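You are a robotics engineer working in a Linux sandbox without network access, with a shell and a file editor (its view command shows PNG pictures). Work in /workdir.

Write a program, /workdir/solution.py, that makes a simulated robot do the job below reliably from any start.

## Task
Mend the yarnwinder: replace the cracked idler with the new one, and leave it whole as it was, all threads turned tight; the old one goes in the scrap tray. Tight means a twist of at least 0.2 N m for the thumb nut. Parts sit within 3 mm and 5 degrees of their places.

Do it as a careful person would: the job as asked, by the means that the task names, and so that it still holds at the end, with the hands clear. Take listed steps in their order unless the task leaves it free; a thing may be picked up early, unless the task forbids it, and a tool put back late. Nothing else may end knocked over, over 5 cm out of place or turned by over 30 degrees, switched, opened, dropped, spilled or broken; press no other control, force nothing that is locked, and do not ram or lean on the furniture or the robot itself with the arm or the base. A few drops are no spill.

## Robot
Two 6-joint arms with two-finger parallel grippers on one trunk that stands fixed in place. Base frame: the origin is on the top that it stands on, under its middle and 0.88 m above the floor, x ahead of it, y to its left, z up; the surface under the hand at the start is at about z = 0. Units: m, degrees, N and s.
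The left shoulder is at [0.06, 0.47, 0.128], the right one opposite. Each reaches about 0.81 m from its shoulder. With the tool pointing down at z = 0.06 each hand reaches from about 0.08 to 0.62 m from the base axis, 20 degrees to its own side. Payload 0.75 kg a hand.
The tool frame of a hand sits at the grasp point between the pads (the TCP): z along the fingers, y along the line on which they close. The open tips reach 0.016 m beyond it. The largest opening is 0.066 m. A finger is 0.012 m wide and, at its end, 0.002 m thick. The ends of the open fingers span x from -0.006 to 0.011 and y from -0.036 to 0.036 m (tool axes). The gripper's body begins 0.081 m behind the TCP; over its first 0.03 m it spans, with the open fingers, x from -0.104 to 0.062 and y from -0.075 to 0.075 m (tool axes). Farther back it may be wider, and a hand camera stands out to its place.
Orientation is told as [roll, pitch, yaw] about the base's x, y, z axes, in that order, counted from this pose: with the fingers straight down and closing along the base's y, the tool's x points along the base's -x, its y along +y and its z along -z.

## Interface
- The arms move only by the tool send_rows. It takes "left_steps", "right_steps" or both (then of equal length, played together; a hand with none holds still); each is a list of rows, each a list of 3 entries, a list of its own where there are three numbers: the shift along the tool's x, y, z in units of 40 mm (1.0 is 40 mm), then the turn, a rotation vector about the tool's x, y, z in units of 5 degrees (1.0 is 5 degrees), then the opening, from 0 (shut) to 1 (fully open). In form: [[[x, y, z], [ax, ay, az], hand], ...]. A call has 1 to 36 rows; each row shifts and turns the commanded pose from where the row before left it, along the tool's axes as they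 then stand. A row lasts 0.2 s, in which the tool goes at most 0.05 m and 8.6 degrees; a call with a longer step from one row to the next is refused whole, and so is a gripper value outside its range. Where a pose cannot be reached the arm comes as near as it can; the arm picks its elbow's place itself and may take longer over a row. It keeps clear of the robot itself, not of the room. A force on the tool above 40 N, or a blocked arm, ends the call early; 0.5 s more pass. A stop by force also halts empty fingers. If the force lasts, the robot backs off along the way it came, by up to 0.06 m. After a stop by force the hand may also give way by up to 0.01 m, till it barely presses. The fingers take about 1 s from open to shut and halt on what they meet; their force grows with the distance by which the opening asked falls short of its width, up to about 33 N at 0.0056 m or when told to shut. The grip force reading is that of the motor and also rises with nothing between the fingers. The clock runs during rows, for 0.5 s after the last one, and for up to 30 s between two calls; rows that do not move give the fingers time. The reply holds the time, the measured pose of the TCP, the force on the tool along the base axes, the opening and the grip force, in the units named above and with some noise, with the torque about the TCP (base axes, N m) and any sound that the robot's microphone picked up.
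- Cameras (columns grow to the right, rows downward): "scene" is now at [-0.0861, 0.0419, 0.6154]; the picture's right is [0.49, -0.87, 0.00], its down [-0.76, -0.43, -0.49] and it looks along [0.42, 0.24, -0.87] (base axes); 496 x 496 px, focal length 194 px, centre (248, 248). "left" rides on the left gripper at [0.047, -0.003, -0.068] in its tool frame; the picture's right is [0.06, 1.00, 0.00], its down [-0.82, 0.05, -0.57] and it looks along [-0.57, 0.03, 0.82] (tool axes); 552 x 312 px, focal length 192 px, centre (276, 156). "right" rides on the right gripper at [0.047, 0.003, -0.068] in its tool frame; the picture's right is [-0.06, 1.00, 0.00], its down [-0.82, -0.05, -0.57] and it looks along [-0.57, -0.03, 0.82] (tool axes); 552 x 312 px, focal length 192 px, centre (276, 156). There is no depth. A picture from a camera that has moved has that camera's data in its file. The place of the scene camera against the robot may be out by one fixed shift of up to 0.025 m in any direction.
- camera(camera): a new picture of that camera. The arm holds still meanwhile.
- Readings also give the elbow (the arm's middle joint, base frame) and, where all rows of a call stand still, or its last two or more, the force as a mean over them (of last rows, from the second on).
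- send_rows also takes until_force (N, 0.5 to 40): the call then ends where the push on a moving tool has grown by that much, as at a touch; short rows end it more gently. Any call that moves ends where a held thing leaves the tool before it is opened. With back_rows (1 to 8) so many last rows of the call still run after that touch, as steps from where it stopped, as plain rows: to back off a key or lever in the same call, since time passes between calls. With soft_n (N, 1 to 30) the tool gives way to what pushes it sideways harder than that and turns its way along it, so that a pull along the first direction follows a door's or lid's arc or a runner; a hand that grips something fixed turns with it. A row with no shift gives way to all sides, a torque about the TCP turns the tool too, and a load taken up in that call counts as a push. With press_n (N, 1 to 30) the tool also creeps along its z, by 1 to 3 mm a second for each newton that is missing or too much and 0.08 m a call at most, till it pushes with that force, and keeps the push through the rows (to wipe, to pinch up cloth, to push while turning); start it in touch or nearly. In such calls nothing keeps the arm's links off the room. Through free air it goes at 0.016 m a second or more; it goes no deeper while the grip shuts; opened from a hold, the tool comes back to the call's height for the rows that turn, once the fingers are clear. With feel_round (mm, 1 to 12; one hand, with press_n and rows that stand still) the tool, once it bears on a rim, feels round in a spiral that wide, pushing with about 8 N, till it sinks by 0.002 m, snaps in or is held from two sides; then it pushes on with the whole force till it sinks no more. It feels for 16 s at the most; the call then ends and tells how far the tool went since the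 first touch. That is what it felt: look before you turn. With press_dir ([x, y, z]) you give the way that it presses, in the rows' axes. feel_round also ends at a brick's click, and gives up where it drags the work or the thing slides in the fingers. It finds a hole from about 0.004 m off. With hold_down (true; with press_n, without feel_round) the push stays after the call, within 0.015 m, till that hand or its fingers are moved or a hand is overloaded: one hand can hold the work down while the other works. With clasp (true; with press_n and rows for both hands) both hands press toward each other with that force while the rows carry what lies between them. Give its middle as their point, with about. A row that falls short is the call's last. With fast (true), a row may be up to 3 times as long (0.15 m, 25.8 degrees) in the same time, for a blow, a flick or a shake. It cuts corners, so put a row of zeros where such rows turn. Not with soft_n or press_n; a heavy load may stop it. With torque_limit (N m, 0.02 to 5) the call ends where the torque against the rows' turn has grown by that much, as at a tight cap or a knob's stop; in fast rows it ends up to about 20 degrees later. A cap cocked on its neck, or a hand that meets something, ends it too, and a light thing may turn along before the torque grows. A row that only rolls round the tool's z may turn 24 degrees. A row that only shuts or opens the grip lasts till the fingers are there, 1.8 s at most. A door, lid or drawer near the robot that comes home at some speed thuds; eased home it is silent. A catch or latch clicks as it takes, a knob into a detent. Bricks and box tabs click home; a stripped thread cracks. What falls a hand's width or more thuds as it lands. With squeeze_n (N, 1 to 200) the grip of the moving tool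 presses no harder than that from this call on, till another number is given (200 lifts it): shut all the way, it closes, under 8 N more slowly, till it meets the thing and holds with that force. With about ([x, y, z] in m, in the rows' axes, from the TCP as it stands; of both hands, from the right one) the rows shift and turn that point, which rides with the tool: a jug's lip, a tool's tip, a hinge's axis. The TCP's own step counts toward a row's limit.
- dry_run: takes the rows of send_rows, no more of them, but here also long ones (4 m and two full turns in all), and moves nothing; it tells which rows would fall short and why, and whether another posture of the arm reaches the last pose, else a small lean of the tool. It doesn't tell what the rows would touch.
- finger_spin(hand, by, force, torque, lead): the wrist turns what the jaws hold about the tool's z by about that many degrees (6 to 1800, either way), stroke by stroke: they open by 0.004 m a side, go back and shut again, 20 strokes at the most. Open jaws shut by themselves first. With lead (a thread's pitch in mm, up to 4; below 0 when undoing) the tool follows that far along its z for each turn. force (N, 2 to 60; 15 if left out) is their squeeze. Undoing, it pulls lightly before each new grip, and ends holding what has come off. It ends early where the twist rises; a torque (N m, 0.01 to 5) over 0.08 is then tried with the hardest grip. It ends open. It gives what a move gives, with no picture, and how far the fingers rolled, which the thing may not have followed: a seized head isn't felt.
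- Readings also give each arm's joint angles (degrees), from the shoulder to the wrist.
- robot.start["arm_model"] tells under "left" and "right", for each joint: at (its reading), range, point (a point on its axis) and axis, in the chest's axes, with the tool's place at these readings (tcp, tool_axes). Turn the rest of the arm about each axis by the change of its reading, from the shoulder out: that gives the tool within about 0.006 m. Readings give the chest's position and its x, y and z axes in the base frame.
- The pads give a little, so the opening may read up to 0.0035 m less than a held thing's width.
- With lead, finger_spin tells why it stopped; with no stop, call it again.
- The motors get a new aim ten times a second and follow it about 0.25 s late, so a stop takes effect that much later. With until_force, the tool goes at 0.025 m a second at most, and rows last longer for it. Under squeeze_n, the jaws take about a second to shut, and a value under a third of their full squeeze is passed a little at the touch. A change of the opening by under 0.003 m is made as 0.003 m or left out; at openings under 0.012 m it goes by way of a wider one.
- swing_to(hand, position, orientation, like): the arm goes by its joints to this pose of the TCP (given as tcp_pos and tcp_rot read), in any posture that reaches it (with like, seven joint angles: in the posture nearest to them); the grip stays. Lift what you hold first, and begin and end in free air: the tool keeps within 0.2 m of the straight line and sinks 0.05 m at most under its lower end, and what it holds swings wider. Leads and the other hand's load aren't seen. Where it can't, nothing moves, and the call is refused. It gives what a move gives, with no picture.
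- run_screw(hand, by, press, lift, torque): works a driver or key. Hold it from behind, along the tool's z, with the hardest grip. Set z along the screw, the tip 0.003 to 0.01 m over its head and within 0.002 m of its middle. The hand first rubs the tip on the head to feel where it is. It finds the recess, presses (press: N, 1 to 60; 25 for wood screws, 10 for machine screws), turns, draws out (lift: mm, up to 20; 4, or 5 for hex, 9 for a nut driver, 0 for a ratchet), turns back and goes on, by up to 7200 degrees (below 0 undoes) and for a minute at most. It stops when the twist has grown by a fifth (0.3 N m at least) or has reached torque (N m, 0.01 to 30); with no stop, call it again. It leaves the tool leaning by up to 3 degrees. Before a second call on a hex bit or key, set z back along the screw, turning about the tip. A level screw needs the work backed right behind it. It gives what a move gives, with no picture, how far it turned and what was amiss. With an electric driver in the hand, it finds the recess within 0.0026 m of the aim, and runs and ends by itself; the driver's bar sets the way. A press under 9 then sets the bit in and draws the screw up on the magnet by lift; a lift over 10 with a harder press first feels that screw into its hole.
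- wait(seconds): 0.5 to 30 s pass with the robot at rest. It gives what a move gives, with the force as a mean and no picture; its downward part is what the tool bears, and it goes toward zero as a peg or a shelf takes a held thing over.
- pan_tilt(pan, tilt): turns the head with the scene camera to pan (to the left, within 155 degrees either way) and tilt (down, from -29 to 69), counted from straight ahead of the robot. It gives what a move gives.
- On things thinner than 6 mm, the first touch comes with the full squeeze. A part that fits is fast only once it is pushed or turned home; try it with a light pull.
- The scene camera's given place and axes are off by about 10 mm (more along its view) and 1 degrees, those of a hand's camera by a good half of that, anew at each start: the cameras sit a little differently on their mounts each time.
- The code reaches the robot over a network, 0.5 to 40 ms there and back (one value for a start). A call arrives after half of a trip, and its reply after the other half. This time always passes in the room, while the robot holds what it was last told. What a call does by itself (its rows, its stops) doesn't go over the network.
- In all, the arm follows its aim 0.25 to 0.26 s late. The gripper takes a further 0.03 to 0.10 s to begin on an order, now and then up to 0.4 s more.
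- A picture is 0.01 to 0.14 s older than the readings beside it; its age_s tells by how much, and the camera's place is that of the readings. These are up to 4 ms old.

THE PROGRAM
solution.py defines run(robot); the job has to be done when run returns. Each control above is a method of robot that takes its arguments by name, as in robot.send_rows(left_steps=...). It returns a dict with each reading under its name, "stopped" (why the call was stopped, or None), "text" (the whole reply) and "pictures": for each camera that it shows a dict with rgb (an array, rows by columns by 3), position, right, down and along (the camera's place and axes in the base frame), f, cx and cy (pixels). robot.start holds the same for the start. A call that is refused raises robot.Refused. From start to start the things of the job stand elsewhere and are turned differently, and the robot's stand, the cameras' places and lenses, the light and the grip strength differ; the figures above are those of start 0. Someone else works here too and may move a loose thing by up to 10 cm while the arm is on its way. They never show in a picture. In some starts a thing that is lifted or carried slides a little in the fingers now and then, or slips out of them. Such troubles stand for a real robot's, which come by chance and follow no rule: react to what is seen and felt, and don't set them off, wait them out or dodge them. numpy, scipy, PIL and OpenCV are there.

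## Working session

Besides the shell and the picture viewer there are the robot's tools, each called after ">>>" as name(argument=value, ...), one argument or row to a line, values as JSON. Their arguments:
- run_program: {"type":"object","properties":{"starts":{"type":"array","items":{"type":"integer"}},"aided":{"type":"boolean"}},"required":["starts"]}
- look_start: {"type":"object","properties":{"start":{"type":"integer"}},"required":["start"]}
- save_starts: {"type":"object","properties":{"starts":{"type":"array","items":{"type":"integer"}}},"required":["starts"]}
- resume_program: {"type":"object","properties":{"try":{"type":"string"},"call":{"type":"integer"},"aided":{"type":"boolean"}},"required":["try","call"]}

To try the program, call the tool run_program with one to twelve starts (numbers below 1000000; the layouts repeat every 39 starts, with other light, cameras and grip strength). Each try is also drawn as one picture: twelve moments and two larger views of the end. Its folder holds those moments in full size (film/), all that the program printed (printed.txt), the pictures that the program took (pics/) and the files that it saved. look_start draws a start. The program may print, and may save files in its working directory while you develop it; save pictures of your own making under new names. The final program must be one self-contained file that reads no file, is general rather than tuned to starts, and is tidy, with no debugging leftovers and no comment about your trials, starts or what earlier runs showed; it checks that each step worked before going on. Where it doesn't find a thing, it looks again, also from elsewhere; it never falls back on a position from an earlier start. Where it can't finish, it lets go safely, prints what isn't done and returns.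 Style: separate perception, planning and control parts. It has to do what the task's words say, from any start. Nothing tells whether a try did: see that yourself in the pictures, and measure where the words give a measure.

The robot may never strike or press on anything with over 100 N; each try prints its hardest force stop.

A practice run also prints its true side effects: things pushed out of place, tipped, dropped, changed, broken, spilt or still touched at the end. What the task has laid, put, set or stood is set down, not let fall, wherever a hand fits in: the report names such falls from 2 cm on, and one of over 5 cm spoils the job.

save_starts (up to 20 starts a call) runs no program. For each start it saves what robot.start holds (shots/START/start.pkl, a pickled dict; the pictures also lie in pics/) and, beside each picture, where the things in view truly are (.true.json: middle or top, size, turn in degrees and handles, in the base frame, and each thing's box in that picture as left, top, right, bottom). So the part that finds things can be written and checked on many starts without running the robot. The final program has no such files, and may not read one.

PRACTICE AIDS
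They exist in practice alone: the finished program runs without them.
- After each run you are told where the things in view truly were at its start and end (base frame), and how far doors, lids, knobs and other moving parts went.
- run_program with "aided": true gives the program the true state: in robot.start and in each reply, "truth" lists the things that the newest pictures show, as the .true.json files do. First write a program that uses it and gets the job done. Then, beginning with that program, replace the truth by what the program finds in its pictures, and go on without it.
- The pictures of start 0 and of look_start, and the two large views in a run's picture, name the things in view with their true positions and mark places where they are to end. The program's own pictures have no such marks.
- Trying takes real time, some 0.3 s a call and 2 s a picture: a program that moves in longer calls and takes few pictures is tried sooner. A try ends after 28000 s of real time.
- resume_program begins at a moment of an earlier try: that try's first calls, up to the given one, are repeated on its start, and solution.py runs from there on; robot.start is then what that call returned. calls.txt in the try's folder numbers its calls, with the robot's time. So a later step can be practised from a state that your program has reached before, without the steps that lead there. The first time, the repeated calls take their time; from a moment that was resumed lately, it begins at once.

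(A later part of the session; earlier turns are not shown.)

```bash
cd /workdir; ls; ls dev runs; wc -l dev/*.py; cat dev/base.py
```

```text
dev
mont.py
pics
plot.py
runs
shots
solution.py
start0
t1.py
t2.py
t3.py
t4.py
t5.py
t6.py
t7.py
t8.py
v
dev:
__pycache__
base.py
ck_a.pkl
ck_b.pkl
ck_c.pkl
ck_d.pkl
ck_e.pkl
ctl0.py
ctl1.py
d0.pkl
fp.pkl
model0.py
vis0.py

runs:
002_start1
004_start0
005_start0
006_start0
007_start0
008_start0
009_start0
010_start0
011_start0
012_start0
013_start0
014_start0
015_start0
016_start0
017_start0
018_start0
019_start0
020_start0
021_start0
   62 dev/base.py
   72 dev/ctl0.py
   59 dev/ctl1.py
   56 dev/model0.py
  147 dev/vis0.py
  396 total
import numpy as np, pickle, os, sys, time
from scipy.spatial.transform import Rotation as Rot
np.set_printoptions(precision=4,suppress=True,linewidth=200)
R0=np.diag([-1.,1.,-1.])
def rot_of(rpy): return Rot.from_euler('xyz',rpy,degrees=True).as_matrix()@R0
def rpy_of(R): return Rot.from_matrix(R@R0).as_euler('xyz',degrees=True)
def expm(v): return Rot.from_rotvec(v).as_matrix()
def logm(R): return Rot.from_matrix(R).as_rotvec()
class Rec:
    """records all calls"""
    def __init__(s,robot): s.r=robot; s.start=robot.start; s.Refused=robot.Refused; s.log=[('start',{},robot.start)]
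    def __getattr__(s,n):
        f=getattr(s.r,n)
        def g(**kw):
            r=f(**kw); s.log.append((n,kw,r)); return r
        return g
    def save(s): pickle.dump(s.log,open('log.pkl','wb'))
class Kin:
    def __init__(s,m,chest=(0,0,0.128)):
        k=[0,1,3,4,5,6]
        s.at=np.radians(np.array(m['at'])[k]); s.pt=np.array(m['point'])[k]+chest; s.ax=np.array(m['axis'])[k]
        s.ax/=np.linalg.norm(s.ax,axis=1)[:,None]
        s.p=np.array(m['tcp'])+chest; s.R=Rot.from_matrix(np.array(m['tool_axes']).T).as_matrix()
    def fk(s,q):
        R=np.eye(3);t=np.zeros(3);ax=[];pt=[]
        for i in range(6):
            ax.append(R@s.ax[i]);pt.append(R@s.pt[i]+t)
            Ri=expm(s.ax[i]*(q[i]-s.at[i]))
            t=t+R@(s.pt[i]-Ri@s.pt[i]);R=R@Ri
        p=R@s.p+t
        J=np.array([np.r_[np.cross(a,p-o),a] for a,o in zip(ax,pt)]).T
        return p,R@s.R,J
    def ik(s,p,R,q):
        q=np.array(q,float)
        for i in range(20):
            p1,R1,J=s.fk(q);e=np.r_[p-p1,logm(R@R1.T)]
            if np.abs(e).max()<1e-7: break
            d=np.linalg.solve(J,e);q+=d*min(1,0.5/np.abs(d).max())
        return q
def qof(r,h='left'): return np.radians(np.array(r[h+'_joint angles'])[[0,1,3,4,5,6]])
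class Arm:
    def __init__(s,robot,h='left'):
        s.robot=robot;s.h=h;s.r=robot.start;s.p,s.R=s.pose();s.w=1.0
    def pose(s): return np.array(s.r[s.h+'_tcp_pos']),rot_of(s.r[s.h+'_tcp_rot'])
    def rows(s,p,R,n=None,v=0.03):
        rv=logm(s.R.T@R)
        n=n or int(max(1,np.ceil(np.linalg.norm(p-s.p)/v),np.ceil(np.degrees(np.linalg.norm(rv))/7)))
        rows=[];Rc=s.R
        for i in range(n):
            rows.append([list(Rc.T@(p-s.p)/n/0.04),list(np.degrees(rv)/n/5),s.w]);Rc=Rc@expm(rv/n)
        s.p=np.array(p,float);s.R=R
        return rows
    def send(s,rows,**kw):
        s.r=s.robot.send_rows(**{s.h+'_steps':rows},**kw);return s.r
    def go(s,p,R=None,n=None,v=0.03,still=0,**kw):
        R=s.R if R is None else (rot_of(R) if np.ndim(R)==1 else R)
        return s.send(s.rows(np.array(p,float),R,n,v)+[[[0,0,0],[0,0,0],s.w]]*still,**kw)
    def grip(s,w,**kw):
        s.w=w;return s.send([[[0,0,0],[0,0,0],w]],**kw)
    def show(s,tag=''):
        r=s.r;h=s.h
        print(f"{r['clock']:6.1f} {tag}",r[h+'_tcp_pos'],r[h+'_tcp_rot'],'F',r[h+'_ft_force'],'T',r[h+'_torque'],'w',r[h+'_width'],r[h+'_grasp_force'],r['stopped'],*[l for l in r['text'].split('\n') if not l.startswith(('left','right','clock','chest','head'))])
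```

```bash
cd /workdir; cat dev/vis0.py; cat dev/model0.py
```

```text
import numpy as np, cv2
from scipy.spatial import ConvexHull
from base import *
def frame(R=np.eye(3),p=(0,0,0)):
    T=np.eye(4);T[:3,:3]=R;T[:3,3]=p;return T
def flat(x,y,z=0,yaw=0): return frame(expm([0,0,yaw]),(x,y,z))
def inv(T): return frame(T[:3,:3].T,-T[:3,:3].T@T[:3,3])
def app(T,P): return np.asarray(P)@T[:3,:3].T+T[:3,3]
def nudge(T,d): return T@frame(expm(d[3:]),d[:3])
def diff(A,B):
    D=inv(A)@B;return np.r_[D[:3,3],logm(D[:3,:3])]
class Hull:
    def __init__(s,V,lines,side,top=None):
        s.V=np.array(V,float)/1000;s.lines=lines;s.side=side;s.top=top or side;s._pl=None
    @property
    def planes(s):
        if s._pl is None: s._pl=np.unique(ConvexHull(s.V).equations.round(9),axis=0)
        return s._pl
    def hit(s,o,D):
        pl=s.planes;den=D@pl[:,:3].T;num=-(pl[:,:3]@o+pl[:,3])
        t=num/np.where(np.abs(den)<1e-12,1e-12,den)
        tin=np.where(den<0,t,-np.inf);k=tin.argmax(1);near=tin.max(1);far=np.where(den>=0,t,np.inf).min(1)
        return np.where((near<far)&(near>0),near,np.inf),pl[k,2]>0.7
    def samples(s,eye,step):
        out=[]
        for k,(i,j) in enumerate(s.lines):
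            n=max(1,int(np.linalg.norm(s.V[i]-s.V[j])/step));out+=[(k,(m+.5)/n) for m in range(n)]
        return np.array(out).reshape(-1,2)
    def points(s,S):
        if not len(S): return np.zeros((0,3)),np.zeros((0,3))
        L=np.array(s.lines)[S[:,0].astype(int)];a,b=s.V[L[:,0]],s.V[L[:,1]]
        return a+(b-a)*S[:,1:],b-a
def Box(x,y,z,side,top=None,edges=True):
    V=[(a,b,c) for a in x for b in y for c in z]
    return Hull(V,[(i,i|k) for i in range(8) for k in (1,2,4) if not i&k] if edges else [],side,top)
class Round:
    def __init__(s,x,z,r,side,top=None,edges=(0,1,2),y=0):
        s.c=np.array([x,y])/1000;s.z=np.array(z)/1000;s.r=np.broadcast_to(np.array(r)/1000,2);s.side=side;s.top=top or side;s.edges=edges
    def hit(s,o,D):
        k=(s.r[1]-s.r[0])/(s.z[1]-s.z[0]);q=o[:2]-s.c;r=s.r[0]+k*(o[2]-s.z[0])
        a=(D[:,:2]**2).sum(1)-(k*D[:,2])**2;b=D[:,:2]@q-r*k*D[:,2];c=q@q-r*r
        with np.errstate(all='ignore'):
            t=(-b-np.sqrt(b*b-a*c))/a;z=o[2]+t*D[:,2]
            t=np.where((z>=s.z[0])&(z<=s.z[1])&(t>0),t,np.inf)
            e=int(o[2]>s.z[1]);tc=(s.z[e]-o[2])/D[:,2]
            tc=np.where((np.linalg.norm(q+tc[:,None]*D[:,:2],axis=1)<s.r[e])&(tc>0),tc,np.inf)
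        return np.minimum(t,tc),tc<t
    def samples(s,eye,step):
        out=[]
        for e in (0,1):
            if e in s.edges:
                n=max(10,int(2*np.pi*s.r[e]/step));out+=[(0,2*np.pi*m/n,e) for m in range(n)]
        q=eye[:2]-s.c;r=s.r[0]+(s.r[1]-s.r[0])/(s.z[1]-s.z[0])*(eye[2]-s.z[0]);d=np.linalg.norm(q)
        if 2 in s.edges and d>abs(r):
            n=max(1,int((s.z[1]-s.z[0])/step))
            out+=[(1,np.arctan2(q[1],q[0])+g*np.arccos(r/d),(m+.5)/n) for g in(-1,1) for m in range(n)]
        return np.array(out).reshape(-1,3)
    def points(s,S):
        k,a,h=S.T;r=s.r[0]+h*(s.r[1]-s.r[0]);c,n=np.cos(a),np.sin(a);dr=s.r[1]-s.r[0]
        P=np.c_[s.c[0]+r*c,s.c[1]+r*n,s.z[0]+h*(s.z[1]-s.z[0])]
        return P,np.where(k[:,None]>0,np.c_[dr*c,dr*n,0*c+s.z[1]-s.z[0]],np.c_[-n,c,0*c])
GAM=[float(os.environ.get('GAM',2.2))]
def tone(c): return 255*c**(1/GAM[0])
class Pic:
    def __init__(s,p):
        s.img=p['rgb'].astype(np.float32);s.lin=(s.img/255)**GAM[0];s.f=p['f'];s.c=np.array([p['cx'],p['cy']])-.5
        s.T=frame(Rot.from_matrix(np.array([p['right'],p['down'],p['along']]).T).as_matrix(),p['position'])
    def px(s,P): return s.f*P[...,:2]/P[...,2:]+s.c
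    def rays(s,uv): return np.c_[(uv-s.c)/s.f,np.ones(len(uv))]
    def at(s,uv):
        return cv2.remap(s.lin,uv.astype(np.float32),None,cv2.INTER_LINEAR,borderMode=cv2.BORDER_REPLICATE)
def cast(bodies,D):
    best=np.full(len(D),np.inf);lab=np.full(len(D),'table',dtype=object)
    for T,solids in bodies:
        o=inv(T)[:3,3];d=D@T[:3,:3]
        for s in solids:
            t,top=s.hit(o,d);m=t<best;best[m]=t[m];lab[m]=np.where(top[m],s.top,s.side)
    return best,lab
def outline(pic,bodies,which,step=0.003):
    """visible edge samples of bodies[which]"""
    out=[]
    for b in which:
        T,solids=bodies[b];eye=inv(T)[:3,3]
        for k,s in enumerate(solids):
            S=s.samples(eye,step)
            if len(S):
                P,Tn=s.points(S);out.append((np.full(len(S),b),np.full(len(S),k),np.pad(S,((0,0),(0,3-S.shape[1]))),app(T,P),Tn@T[:3,:3].T))
    B,K,S,P,Tn=[np.concatenate(x) for x in zip(*out)]
    m=P[:,2]>0.015;uv=pic.px(P);m&=(uv>4).all(1)&(uv<np.array(pic.img.shape[1::-1])-5).all(1)
    B,K,S,P,Tn,uv=[x[m] for x in (B,K,S,P,Tn,uv)]
    t=Tn[:,:2]*P[:,2:]-P[:,:2]*Tn[:,2:];t/=np.linalg.norm(t,axis=1)[:,None]+1e-12;n=np.c_[-t[:,1],t[:,0]]
    offs=[0,-.7,.7,-2.5,2.5]
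    d,lab=cast(bodies,pic.rays(np.concatenate([uv+o*n for o in offs])));d=d.reshape(5,-1);lab=lab.reshape(5,-1)
    m=(d[0]>P[:,2]-0.002)&(lab[1]!=lab[2])&(lab[1]==lab[3])&(lab[2]==lab[4])
    return dict(B=B[m],K=K[m],S=S[m],P=P[m],uv=uv[m],n=n[m],a=lab[1][m],b=lab[2][m])
def draw(pic,bodies,scale=3,e=None,step=0.001):
    im=cv2.resize(np.clip(pic.img,0,255).astype(np.uint8)[:,:,::-1],None,fx=scale,fy=scale,interpolation=cv2.INTER_CUBIC)
    for T,solids in bodies:
        eye=inv(T)[:3,3]
        for s in solids:
            S=s.samples(eye,step)
            if not len(S): continue
            P=app(T,s.points(S)[0]);P=P[P[:,2]>0.01];d,_=cast(bodies,P/P[:,2:]);P=P[d>P[:,2]-0.002]
            for u in (pic.px(P)+.5)*scale:
                if 0<=u[0]<im.shape[1] and 0<=u[1]<im.shape[0]: im[int(u[1]),int(u[0])]=(255,0,255)
    if e is not None:
        for u,w in zip((e['q']+.5)*scale,e['w']):
            if w>0.2: cv2.circle(im,(int(u[0]),int(u[1])),1,(0,255,255),-1)
    return im
COL={'table':(95,165,152),'base':(75,115,150),'base side':(58,108,128),'cover':(200,195,170),'cover side':(140,160,135),'cone':(190,195,192),'cone top':(215,218,212),
 'red':(190,65,72),'red side':(165,55,60),'knob':(195,165,115),'nut':(135,105,40),'finger':(28,30,28),'dark':(30,30,30),'white':(205,207,200),'old':(75,55,40),'wheel':(75,125,150),'steel':(140,145,140),'flange':(190,190,190)}
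def feat(c):
    l=np.log(c+12);return np.stack([(l[...,0]-l[...,1])/.22,(l[...,2]-l[...,1])/.16,l.mean(-1)/.4],-1)
def search(pic,e,reach,gain=1):
    N=len(e['uv']);s=np.arange(-reach-3,reach+3.01,.5);n=e['n'];t=np.c_[n[:,1],-n[:,0]]
    g=e['uv'][:,None]+s[None,:,None]*n[:,None]
    prof=sum(pic.at(g+k*t[:,None]) for k in(-1,0,1))/3
    ca=np.array([COL[x] for x in e['a']],float)*gain;cb=np.array([COL[x] for x in e['b']],float)*gain
    A,Bc=prof[:,1:-9],prof[:,9:-1];sc=s[5:-5]
    d=Bc-A;d/=np.linalg.norm(d,axis=-1,keepdims=True)+1e-6
    G=lambda k:((prof[:,7+k:prof.shape[1]-3+k]-prof[:,3+k:prof.shape[1]-7+k])*d).sum(-1)
    g0,gm,gp=G(0),G(-1),G(1)
    A,Bc=tone(A),tone(Bc);con=np.linalg.norm(A-Bc,axis=-1)*g0/(np.linalg.norm(prof[:,1:-9]-prof[:,9:-1],axis=-1)+1e-6)
    fa,fb,ea,eb=feat(A),feat(Bc),feat(ca)[:,None],feat(cb)[:,None]
    match=1/(1+((fa-ea)**2).sum(-1)/2)/(1+((fb-eb)**2).sum(-1)/2)
    along=((fb-fa)*(eb-ea)).sum(-1)/(np.linalg.norm(fb-fa,axis=-1)*np.linalg.norm(eb-ea,axis=-1)+1e-9)
    score=np.where((g0>=gm)&(g0>gp)&(along>.3),con/(np.abs(con)+15)*match*along*np.exp(-.5*(sc/reach)**2),0)
    k=score.argmax(1);i=np.arange(N)
    off=sc[k]+.25*(gm-gp)[i,k]/np.minimum((gm+gp-2*g0)[i,k],-1e-6)
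    w=(score[i,k]>.04)*con[i,k]**2/(con[i,k]**2+20**2)*np.minimum(1,match[i,k]*4)
    off=np.where(w>0,off,0)
    e=dict(e,off=off,w=w,q=e['uv']+off[:,None]*n,ca=A[i,k],cb=Bc[i,k])
    return e
def fit(pic,bodies,move,use=None,reaches=(12,8,5,3,2,2),sig=(.02,.02,.02,.1,.1,.1),gain=1):
    """moves bodies[move] rigidly, about the frame of the first"""
    bodies=list(bodies);T0=bodies[move[0]][0];rel=[inv(T0)@bodies[m][0] for m in move];T=T0
    for reach in reaches:
        e=search(pic,outline(pic,bodies,use or move),reach,gain);Pl=app(inv(T),e['P'])
        for it in range(4):
            P=app(T,Pl);r=((e['q']-pic.px(P))*e['n']).sum(1)
            g=np.c_[e['n'],-(e['n']*P[:,:2]).sum(1)/P[:,2]]*pic.f/P[:,2:]@T[:3,:3]
            J=np.c_[g,np.cross(Pl,g)];c=max(.4,reach/(3+it));w=e['w']/(1+(r/c)**2)**2/.5**2
            W=np.diag(1/np.square(sig));H=J.T@(J*w[:,None])+W
            T=nudge(T,np.linalg.solve(H,J.T@(w*r)-W@diff(T0,T)))
        for m,R in zip(move,rel): bodies[m]=(T@R,bodies[m][1])
    e['r']=r;e['H']=H
    return bodies,e
from vis0 import *
PAR=dict(bx0=-109.5,bx1=130.5,by=48,bh=22,cx0=-101.5,cx1=90.5,cy=27,cz0=46,cz1=55,xd=-55,xs=46.5,
 hr=10,hz=86,az=79,ay=7,kx=-103,kr=8.5,fr=23.5,fz=61,fz2=65,r0=19,r1=15,zt=137,r2=13,nr=13.5,nz0=59,nz1=69,p0=-98,p1=-90,p2=79,p3=87,py=24)
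def model(p=PAR):
    globals().update(p)
    return dict(
    base=[Box((bx0,bx1),(-by,by),(0,bh),'base side','base'),Box((p0,p1),(-py,py),(bh,cz0),'base side','base'),Box((p2,p3),(-py,py),(bh,cz0),'base side','base'),
       Round(xd,(25,42),27,'wheel','steel',()),Round(xs,(25,42),19,'wheel','steel',()),Round(0,(27,43),27,'old','old',())],
    cover=[Box((cx0,cx1),(-cy,cy),(cz0,cz1),'cover side','cover')],
    crank=[Round(xd,(56,hz),hr,'red side','red'),Box((kx-8,xd),(-ay,ay),(az,hz),'red side','red'),Round(kx,(hz,115),kr,'knob',None,(2,))],
    cone=[Round(xs,(57,fz),fr,'cone'),Round(xs,(fz,fz2),(fr,r0),'cone',None,()),Round(xs,(fz2,zt),(r0,r1),'cone'),Round(xs,(zt,141),(r1,r2),'cone','cone top',(1,))],
    nut=[Round(0,(55,nz0),9,'nut',None,()),Round(0,(nz0,nz1),nr,'nut')])
def truepose(t): return flat(t['centre'][0],t['centre'][1],0,np.radians(t['yaw']))
def pics(run,cam='left'):
    import glob
    log=pickle.load(open(glob.glob(f'/workdir/runs/{run}*')[0]+'/log.pkl','rb'));out=[];last=None
    for i,(n,kw,r) in enumerate(log):
        if 'clock' in r: last=r
        if cam in r.get('pictures',{}):
            p=Pic(r['pictures'][cam]);p.r=last;p.truth=r.get('truth');p.i=i;out.append(p)
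    return out,log
FP=dict(ax=5.,ay=.3,az=16.,bx=-5.,by=.3,bz=16.,cx=-29.,cy=6.2,dx=16.,dy=17.,a2=1.6)
def fingers(w,p=FP):
    out=[]
    for g in(-1,1):
        V=[(p['ax'],p['ay'],p['az']),(p['bx'],p['by'],p['bz']),(p['cx'],p['cy'],-47),(p['ax'],p['ay']+p['a2'],p['az']),(p['dx'],p['dy'],-30),(p['bx'],p['by']+p['a2'],p['bz']),(p['cx'],25,-47),(p['dx'],5,-30),(14,7,-60),(14,25,-60)]
        out.append(Hull([(x,g*(y+w*500),z) for x,y,z in V],[(0,1),(1,2),(3,4)],'finger'))
        out.append(Hull([(x,g*(y+w*500),z) for x,z in [(14,-28),(24,-41),(28,-50),(26,-60),(8,-60)] for y in (5,24)],[],'finger'))
    return out
X0=frame(Rot.from_matrix([[0.0599,-0.817,-0.5735],[0.9982,0.0491,0.0343],[0.0002,-0.5745,0.8185]]).as_matrix(),(0.0467,-0.0032,-0.0687))
FP.update(pickle.load(open('/workdir/dev/fp.pkl','rb'))[0])
def bundle(views,model,par,free,iters=4,sig=2.,show=True):
    """views: list of (pic, [(T,name)...] , groups) ; all bodies of a view but the fingers move together"""
    par=dict(par);par0=dict(par)
    for it in range(iters):
        M=model(par);Ms=[model(dict(par,**{k:par[k]+.01})) for k in free];nk=len(free)
        Hs=np.zeros((nk,nk));gs=np.zeros(nk);allr=[]
        for v in views:
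            p=v['pic'];b=[(v['T'],M[k]) for k in v['names']]+v['extra'];ix=list(range(len(v['names'])))
            b,e=fit(p,b,ix,reaches=(4,3,2,2) if it else (12,8,5,3,2,2));v['T']=T=b[0][0];v['e']=e;v['b']=b
            def res(MM,T):
                r=np.zeros(len(e['w']))
                for bi,name in enumerate(v['names']):
                    for k,s in enumerate(MM[name]):
                        m=(e['B']==bi)&(e['K']==k)
                        if m.any(): r[m]=((e['q'][m]-p.px(app(T,s.points(e['S'][m][:,:2 if isinstance(s,Hull) else 3])[0])))*e['n'][m]).sum(1)
                return r
            r=res(M,T);J=np.array([(res(m,T)-r)/.01 for m in Ms]+[(res(M,nudge(T,1e-5*d))-r)/1e-5 for d in np.eye(6)]).T
            w=e['w']/(1+(r/.7)**2)**2/.5**2;H=J.T@(J*w[:,None]);g=-J.T@(w*r);Hi=np.linalg.inv(H[nk:,nk:]+np.eye(6)*100)
            Hs+=H[:nk,:nk]-H[:nk,nk:]@Hi@H[nk:,:nk];gs+=g[:nk]-H[:nk,nk:]@Hi@g[nk:];allr+=list(r[e['w']>.2])
        x=np.linalg.solve(Hs+np.eye(nk)/sig**2,gs-np.array([par[k]-par0[k] for k in free])/sig**2)
        if it<iters-1:
            for k,d in zip(free,x): par[k]+=d
    sd=np.sqrt(np.diag(np.linalg.inv(Hs+np.eye(nk)/sig**2)))
    if show: print('med',np.median(np.abs(allr)).round(3),' '.join(f'{k}={par[k]:.2f}({s:.2f})' for k,s in zip(free,sd)))
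    return par
```

```bash
cd /workdir; cat dev/ctl0.py; cat dev/ctl1.py; cat solution.py; cat mont.py
```

```text
from model0 import *
PAR.update(bh=24,xd=-55.5,xs=47,hr=11,az=80,fr=24,fz=60,r0=18,r1=14.8,zt=136,r2=12,nz0=58.6,nz1=68.4)
BAND=np.radians([.12,.98,.38,.1,.15,.1])
def down(W,x,y,z,yaw=0,pitch=0): return W@frame(expm([0,0,np.radians(yaw)])@expm([0,np.radians(pitch),0])@R0,np.array([x,y,z])/1000)
class Hand:
    def __init__(s,robot,h='left',model=None):
        s.robot=robot;s.h=h;s.K=Kin((model or robot.start['arm_model'])[h]);s.w=1.;s.off=np.zeros(6);s.lag=np.zeros(6);s.X=X0
        s.take(robot.start)
    def take(s,r):
        s.r=r;h=s.h;s.q=s.K.ik(np.array(r[h+'_tcp_pos']),rot_of(r[h+'_tcp_rot']),qof(r,h));return r
    def fk(s,q): p,R,_=s.K.fk(q);return frame(R,p)
    def pose(s): return s.fk(s.q+s.off)
    def ik(s,T,q): return s.K.ik(T[:3,3],T[:3,:3],q+s.off)-s.off
    def play(s,cmds,still=0,**kw):
        A=s.fk(s.q+s.lag);rows=[]
        for c in cmds:
            B=s.fk(c);d=diff(A,B);rows.append([list(d[:3]/.04),list(np.degrees(d[3:])/5),s.w]);A=B
        q0=s.q;r=s.take(s.robot.send_rows(**{s.h+'_steps':rows+[[[0,0,0],[0,0,0],s.w]]*still},**kw))
        s.raw=cmds[-1]-s.q;s.lag=np.clip(s.raw,-BAND,BAND);return r
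    def move(s,T,v=.025,tol=np.radians(.04),**kw):
        A=s.pose();d=T[:3,3]-A[:3,3];rv=logm(A[:3,:3].T@T[:3,:3]);n=int(max(1,np.ceil(np.linalg.norm(d)/v),np.ceil(np.degrees(np.linalg.norm(rv))/5)))
        q=s.q;lag=s.lag.copy();cmds=[]
        for i in range(1,n+1):
            q1=s.ik(frame(A[:3,:3]@expm(rv*i/n),A[:3,3]+d*i/n),q);m=np.abs(q1-q)>tol/n;lag[m]=(BAND*np.sign(q1-q))[m];cmds.append(q1+lag);q=q1
        for k in range(0,n,30): r=s.play(cmds[k:k+30],**kw)
        return r
    def err(s,T):
        A=s.pose();return np.r_[(A[:3,3]-T[:3,3])*1000,np.degrees(logm(A[:3,:3]@T[:3,:3].T))].round(1)
    def settle(s,T,n=4,tol=.6,verbose=False):
        for i in range(n):
            e=s.err(T)
            if np.linalg.norm(e[:2])<tol and abs(e[2])<1.5 and np.abs(e[3:]).max()<.6: break
            s.move(T)
            if verbose: print('   settle',s.err(T),np.degrees(s.raw).round(2))
        return s.err(T)
    def grip(s,w,still=0,**kw):
        s.w=w;return s.take(s.robot.send_rows(**{s.h+'_steps':[[[0,0,0],[0,0,0],w]]*(1+still)},**kw))
    def pic(s):
        p=Pic(s.robot.camera(camera=s.h)['pictures'][s.h]);p.r=s.r;return p
    def look(s,W,names,M=None,reaches=(12,8,5,3,2,2),extra=[]):
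        M=M or model();p=s.pic();C=inv(s.pose()@s.X)@W
        b=[(C,M[k]) for k in names]+[(inv(s.X),fingers(s.r[s.h+'_width']))]+[(inv(s.X)@T,m) for T,m in extra]
        b,e=fit(p,b,list(range(len(names))),reaches=reaches,sig=(.01,.01,.01,.03,.03,.03));T=W@inv(b[0][0])@inv(s.X);old=s.pose()
        s.off=s.K.ik(T[:3,3],T[:3,:3],s.q+s.off)-s.q
        print('   look',round(e['w'].sum()),s.err(old),np.degrees(s.off).round(2));return p
    def show(s,tag='',W=None):
        r=s.r;h=s.h;T=inv(W)@s.pose() if W is not None else s.pose()
        print(f"{r['clock']:6.1f} {tag}",(T[:3,3]*1000).round(1),rpy_of(T[:3,:3]).round(1),'F',r[h+'_ft_force'],'T',r[h+'_torque'],'w',r[h+'_width'],r[h+'_grasp_force'],r['stopped'] or '',*[l for l in r['text'].split('\n') if not l.startswith(('left','right','clock','chest','head','stopped'))])
def tr(r,*names):
    for t in r.get('truth') or []:
        if t['name'] in names and 'centre' in t: print('      ',t['name'],t['centre'],t['yaw'],t['tilt'])
def setup0(robot):
    st=pickle.load(open('/workdir/shots/0/start.pkl','rb'))
    a=Hand(robot,model=st['arm_model']);a.X=nudge(X0,pickle.load(open('/workdir/dev/fp.pkl','rb'))[1][0]);a.off=np.radians([.87,.9,-.9,-3.9,1.95,.45])
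    return a,flat(.302,.103,0,np.radians(-69))
def wrap(main):
    def run(robot):
        robot=Rec(robot)
        try: main(robot)
        finally: robot.save()
    return run
MIR=np.diag([1.,-1,1,1])
X0R=MIR@X0@np.diag([-1.,1,1,1])
def fingerfit(a,p):
    b=[(inv(a.X),fingers(a.r[a.h+'_width']))]
    b,e=fit(p,b,[0],reaches=(25,16,12,8,5,3,2,2),sig=(.006,.006,.006,.006,.006,.006));a.X=inv(b[0][0]);print('   fingers',round(e['w'].sum()),np.median(np.abs(e['r'])).round(2),a.X[:3,3]*1000)
def save(name,*hands): pickle.dump([(h.X,h.off,h.lag,h.w) for h in hands],open(f'/workdir/dev/ck_{name}.pkl','wb'))
def load(name,robot):
    m=pickle.load(open('/workdir/shots/0/start.pkl','rb'))['arm_model'];out=[]
    for h,st in zip(('left','right'),pickle.load(open(f'/workdir/dev/ck_{name}.pkl','rb'))):
        a=Hand(robot,h,m);a.X,a.off,a.lag,a.w=st;out.append(a)
    return out+[flat(.302,.103,0,np.radians(-69))]
from ctl0 import *
BAND1=np.radians([.13,.95,.42,.12,.2,.1])
class Arm(Hand):
    def __init__(s,robot,h='left',model=None):
        super().__init__(robot,h,model);s.C=s.fk(s.q)
        s.mid=np.zeros(6);s.band=BAND1.copy();s.P=np.tile(np.diag(np.radians([.5,.15])**2),(6,1,1));s.dir=np.zeros(6)
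    def send(s,poses,ws=None,**kw):
        rows=[]
        for i,B in enumerate(poses):
            d=diff(s.C,B);rows.append([list(d[:3]/.04),list(np.degrees(d[3:])/5),s.w if ws is None else ws[i]]);s.C=B
        if ws is not None: s.w=ws[-1]
        r=s.take(s.robot.send_rows(**{s.h+'_steps':rows},**kw))
        if r['stopped']: s.C=s.fk(s.q);print('STOP',r['stopped'][:90])
        return r
    def qc(s): return s.K.ik(s.C[:3,3],s.C[:3,:3],s.q)
    def lagd(s): return np.degrees(s.qc()-s.q).round(2)
    def swing(s,T):
        q=s.ik(T,s.q);C=s.fk(q)
        s.take(s.robot.swing_to(hand=s.h,position=list(C[:3,3]),orientation=list(rpy_of(C[:3,:3])),like=list(np.insert(np.degrees(q),2,0))));s.C=C
    def move(s,T,v=.025,tol=np.radians(.05),learn=True,**kw):
        A=s.pose();d=T[:3,3]-A[:3,3];rv=logm(A[:3,:3].T@T[:3,:3]);n=int(max(1,np.ceil(np.linalg.norm(d)/v),np.ceil(np.degrees(np.linalg.norm(rv))/5)))
        q=q0=s.q;sg=np.zeros(6);cmds=[];run=np.zeros(6)
        for i in range(1,n+1):
            q1=s.ik(frame(A[:3,:3]@expm(rv*i/n),A[:3,3]+d*i/n),q);m=np.abs(q1-q)>tol/n;new=np.where(m,np.sign(q1-q),sg)
            run=np.where(new==sg,run,0)+np.abs(q1-q);sg=new;cmds.append(s.fk(q1+s.mid+sg*s.band));q=q1
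        for k in range(0,n,30): r=s.send(cmds[k:k+30],**kw)
        if learn and not r['stopped']:
            lag=s.qc()-s.q
            for j in range(6):
                s.P[j,0,0]+=np.radians(.03)**2+(np.linalg.norm(d)*np.radians(.7))**2
                if sg[j] and run[j]>np.radians(.25):
                    e=lag[j]-s.mid[j]-sg[j]*s.band[j]
                    if j in (1,2): s.mid[j]+=.6*np.clip(e,-.008,.008)
        s.dir=sg;s.raw=s.qc()-s.q;return r
    def load(s):
        lag=s.qc()-s.q-s.mid;ex=lag-np.clip(lag,-s.band,s.band);J=s.K.fk(s.q)[2]
        return ex[1]*137/J[2,1]
    def ease(s,T,lim=3,step=.002,tag=None,W=None):
        for i in range(80):
            A=s.pose();d=T[2,3]-A[2,3]
            if i==0: z=A[2,3];g=np.sign(d)
            z=z+np.clip(T[2,3]-z,-step,step);B=T.copy();B[2,3]=z;s.move(B,learn=False)
            if tag: print('  ',tag,round(z*1000,1),s.err(B),s.lagd(),s.load().round(1))
            if s.load()*g>lim: return False
            if abs(z-T[2,3])<1e-6: return True
    def relax(s): return s.send([s.fk(s.q+s.mid)])
    def grip(s,w,still=0,**kw): return s.send([s.C]*(1+still),[w]*(1+still),**kw)
    def state(s): print('   mid',np.degrees(s.mid).round(2),'band',np.degrees(s.band).round(2),'lag',s.lagd())
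def save(name,*hands): pickle.dump([{k:v for k,v in h.__dict__.items() if k not in('robot','r')} for h in hands],open(f'/workdir/dev/ck_{name}.pkl','wb'))
def load(name,robot):
    out=[]
    for d in pickle.load(open(f'/workdir/dev/ck_{name}.pkl','rb')):
        a=Arm.__new__(Arm);a.__dict__.update(d);a.robot=robot;a.take(robot.start);out.append(a)
    return out
def setup0(robot):
    st=pickle.load(open('/workdir/shots/0/start.pkl','rb'))
    a=Arm(robot,model=st['arm_model']);a.X=nudge(X0,pickle.load(open('/workdir/dev/fp.pkl','rb'))[1][0]);a.off=np.radians([.87,.9,-.9,-3.9,1.95,.45])
    return a,flat(.302,.103,0,np.radians(-69))
W0=flat(.302,.103,0,np.radians(-69));I4=np.eye(4)
import sys; sys.path.insert(0,'/workdir/dev')
from ctl1 import *
@wrap
def run(robot):
    a,b=load('d',robot);W=W0@flat(-.001,0);Y=flat(.348,.327,0,np.radians(8));free=np.radians([0,-1.1,-.25,0,-.05,0]);held=a.mid.copy()
    def cam(tag):
        r=robot.camera(camera='left');t={t['name']:t for t in r['truth'] if 'centre' in t}
        print(tag,*[f"{n[:5]} {(app(inv(Y),t[n]['centre'])*1000).round()} {t[n]['yaw']:.0f} t{t[n]['tilt']}" for n in ('wheel cover','drive wheel','spindle wheel','winding cone','winder crank','scrap tray') if n in t]);return t
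    a.move(down(W,0,0,190));a.move(down(Y,0,0,190));g=0
    for dx,dy,dyaw in [(0,0,0),(-3,3,3),(3,-3,-3),(-6,0,0)]:
        P=lambda z:down(Y,dx+g,dy,z,dyaw)
        a.move(P(100));a.settle(P(100),tol=1)
        for z in range(84,50,-4): a.move(P(z),v=.002,learn=z>70)
        cam(f'{dx} held');a.relax();a.grip(1,3);a.mid=free.copy();a.move(P(100),v=.01);a.move(P(130));cam('  free');robot.wait(seconds=30);robot.wait(seconds=30);t=cam('  60 s')['wheel cover']
        U=flat(*t['centre'][:2],0,np.radians(t['yaw']));g=-12;z0=t['centre'][2]*1000+11
        a.move(down(U,5.5+g,0,z0),v=.01);a.settle(down(U,5.5+g,0,z0),tol=1);a.grip(0,3);a.mid=held.copy()
        for z in (5,10,20,40): a.move(down(U,5.5+g,0,z0+z),v=.004)
        cam('  lifted')
import sys,cv2,numpy as np,glob,os
def mont(files,cols=2,scale=1.7,rot=True,crop=None,out='v/a.png'):
    ims=[]
    for f in files:
        im=cv2.imread(f) if isinstance(f,str) else f
        if crop: im=im[crop[1]:crop[3],crop[0]:crop[2]]
        if rot: im=im[::-1,::-1]
        im=cv2.resize(np.ascontiguousarray(im),None,fx=scale,fy=scale,interpolation=cv2.INTER_CUBIC)
        if isinstance(f,str): cv2.putText(im,os.path.basename(f)[:-4],(5,18),0,0.6,(0,255,255),2)
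        ims.append(im)
    h=max(i.shape[0] for i in ims);w=max(i.shape[1] for i in ims)
    ims=[cv2.copyMakeBorder(i,0,h-i.shape[0],0,w-i.shape[1],0) for i in ims]
    while len(ims)%cols: ims.append(ims[0]*0)
    cv2.imwrite(out,np.vstack([np.hstack(ims[r:r+cols]) for r in range(0,len(ims),cols)]))
if __name__=='__main__':
    import argparse
    a=argparse.ArgumentParser();a.add_argument('run');a.add_argument('ids',nargs='*');a.add_argument('-c',type=int,default=2);a.add_argument('-s',type=float,default=1.7);a.add_argument('-r',type=int,default=0);a.add_argument('--crop');a.add_argument('-o',default='v/a.png')
    a=a.parse_args()
    d=glob.glob(f'/workdir/runs/{a.run}*')[0]
    fs=[f for i in a.ids for f in sorted(glob.glob(f'{d}/pics/{int(i):03d}_*.png'))] if a.ids else sorted(glob.glob(d+'/pics/*.png'))
    mont(fs,a.c,a.s,a.r,[int(x) for x in a.crop.split(',')] if a.crop else None,a.o)
```

View /workdir/start0/pics/000_scene.png

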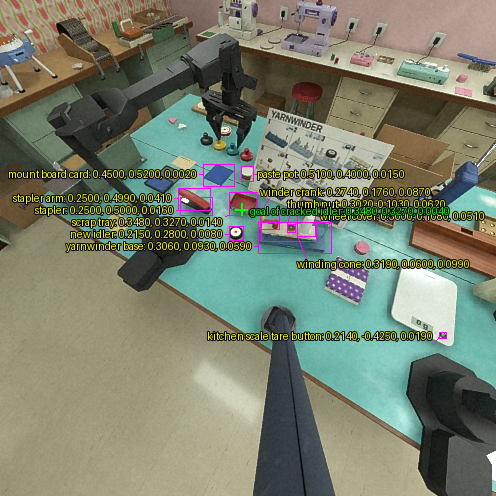

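```bash
cd /workdir; ls runs/021_start0 runs/021_start0/film runs/021_start0/pics | head -80; cat runs/021_start0/printed.txt | cut -c1-260; cat start0/pics/000_scene.true.json 2>/dev/null | head -c 3000; ls shots/0 shots/0/pics
```

```text
runs/021_start0:
calls.txt
film
film.png
log.pkl
pics
printed.txt
solution.py

runs/021_start0/film:
00_257s.png
01_271s.png
02_310s.png
03_341s.png
04_359s.png
05_397s.png
06_451s.png
07_486s.png
08_516s.png
09_574s.png
10_604s.png
11_616s.png

runs/021_start0/pics:
112_right.json
112_right.png
127_left.json
127_left.png
132_left.json
132_left.png
137_left.json
137_left.png
145_left.json
145_left.png
158_left.json
158_left.png
163_left.json
163_left.png
168_left.json
168_left.png
175_left.json
175_left.png
190_left.json
190_left.png
196_left.json
196_left.png
201_left.json
201_left.png
208_left.json
208_left.png
221_left.json
221_left.png
226_left.json
226_left.png
231_left.json
231_left.png
242_left.json
242_left.png
0 held wheel [-4. -6. 49.] 8 t1 drive [-52.  -5.  44.] 8 t1 spind [48. -6. 43.] 7 t6 windi [53. -5. 99.] 7 t6 winde [-76.  -5.  87.] 8 t1 scrap [-1.  0. 14.] -82 t0
  free wheel [-14.  -7.  50.] 10 t3 drive [-62.  -7.  40.] 12 t10 spind [39. -5. 45.] 8 t8 windi [ 32.  -5. 100.] 8 t8 winde [-92.  -9.  79.] 12 t10 scrap [-1.  0. 14.] -82 t0
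  60 s wheel [-14.  -9.  50.] 12 t2 drive [-62. -12.  40.] 20 t10 spind [39. -5. 45.] 9 t9 windi [ 30.  -6. 100.] 9 t9 winde [-91. -17.  79.] 20 t10 scrap [-1.  0. 14.] -82 t0
  lifted wheel [-14. -14.  91.] 12 t3 drive [-63. -17.  79.] 19 t3 spind [ 39. -12.  84.] 6 t3 windi [ 36. -10. 140.] 6 t3 winde [-88. -21. 122.] 19 t3 scrap [-2. -2. 14.] -82 t0
-3 held wheel [-6. -3. 49.] 11 t1 drive [-55.  -5.  43.] 22 t1 spind [45. -0. 43.] 4 t5 windi [49.  0. 99.] 4 t5 winde [-78. -11.  87.] 22 t1 scrap [-2. -2. 14.] -82 t0
  free wheel [-17.  -4.  50.] 10 t3 drive [-63.  -5.  40.] 21 t11 spind [37. -1. 45.] 2 t8 windi [ 30.  -1. 100.] 2 t8 winde [-93. -10.  79.] 21 t11 scrap [-2. -2. 14.] -81 t0
  60 s wheel [-17.  -4.  50.] 10 t3 drive [-63.  -5.  40.] 20 t11 spind [37. -1. 45.] 2 t8 windi [ 29.  -2. 100.] 2 t8 winde [-93. -10.  79.] 20 t11 scrap [-2. -2. 14.] -81 t0
  lifted wheel [-16.  -9.  90.] 10 t3 drive [-65.  -9.  78.] 20 t3 spind [37. -6. 83.] -3 t3 windi [ 34.  -7. 139.] -3 t3 winde [-90. -14. 120.] 20 t3 scrap [-4. -2. 14.] -82 t0
3 held wheel [ 1. -8. 48.] 5 t1 drive [-48.  -6.  44.] 16 t0 spind [ 52. -11.  42.] -8 t7 windi [ 59. -11.  98.] -8 t7 winde [-71.  -9.  88.] 16 t0 scrap [-2. -3. 14.] -81 t0
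  free wheel [ 1. -9. 49.] 5 t0 drive [-48.  -6.  44.] 16 t1 spind [ 52. -11.  42.] -8 t7 windi [ 59. -11.  98.] -8 t7 winde [-72. -10.  87.] 16 t1 scrap [-2. -3. 14.] -81 t0
  60 s wheel [ 1. -9. 49.] 5 t0 drive [-48.  -6.  44.] 16 t1 spind [ 52. -11.  42.] -8 t7 windi [ 59. -11.  98.] -8 t7 winde [-72. -10.  87.] 16 t1 scrap [-2. -3. 14.] -81 t0
  lifted wheel [  3. -15.  91.] 6 t1 drive [-46. -13.  81.] 18 t1 spind [ 56. -17.  81.] -9 t1 windi [ 56. -16. 137.] -9 t1 winde [-69. -17. 125.] 18 t1 scrap [-1. -3. 14.] -81 t0
-6 held wheel [-7. -6. 49.] 9 t1 drive [-55.  -6.  43.] 24 t2 spind [44. -5. 43.] -7 t5 windi [49. -5. 99.] -7 t5 winde [-79. -13.  87.] 24 t2 scrap [-1. -3. 14.] -81 t0
  free wheel [-17.  -3.  50.] 5 t2 drive [-64.  -0.  40.] 19 t11 spind [38. -5. 45.] -7 t8 windi [ 30.  -5. 100.] -7 t8 winde [-93.  -4.  79.] 19 t11 scrap [-1. -3. 14.] -81 t0
  60 s wheel [-15.  19.  50.] -13 t4 drive [-60.  37.  41.] -4 t10 spind [35.  2. 45.] -17 t9 windi [ 26.   2. 100.] -17 t9 winde [-90.  42.  80.] -4 t10 scrap [-5.  1. 14.] -86 t0
  lifted wheel [-17.  16.  96.] -13 t91 drive [-66.  25.  94.] -34 t84 spind [ 29. -10.  97.] -8 t98 windi [49. 43. 89.] -8 t98 winde [-56.  70.  77.] -34 t84 scrap [-4. -1. 14.] -87 t0
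shots/0:
pics
start.pkl

shots/0/pics:
000_left.json
000_left.png
000_left.true.json
000_right.json
000_right.png
000_right.true.json
000_scene.json
000_scene.png
000_scene.true.json
```

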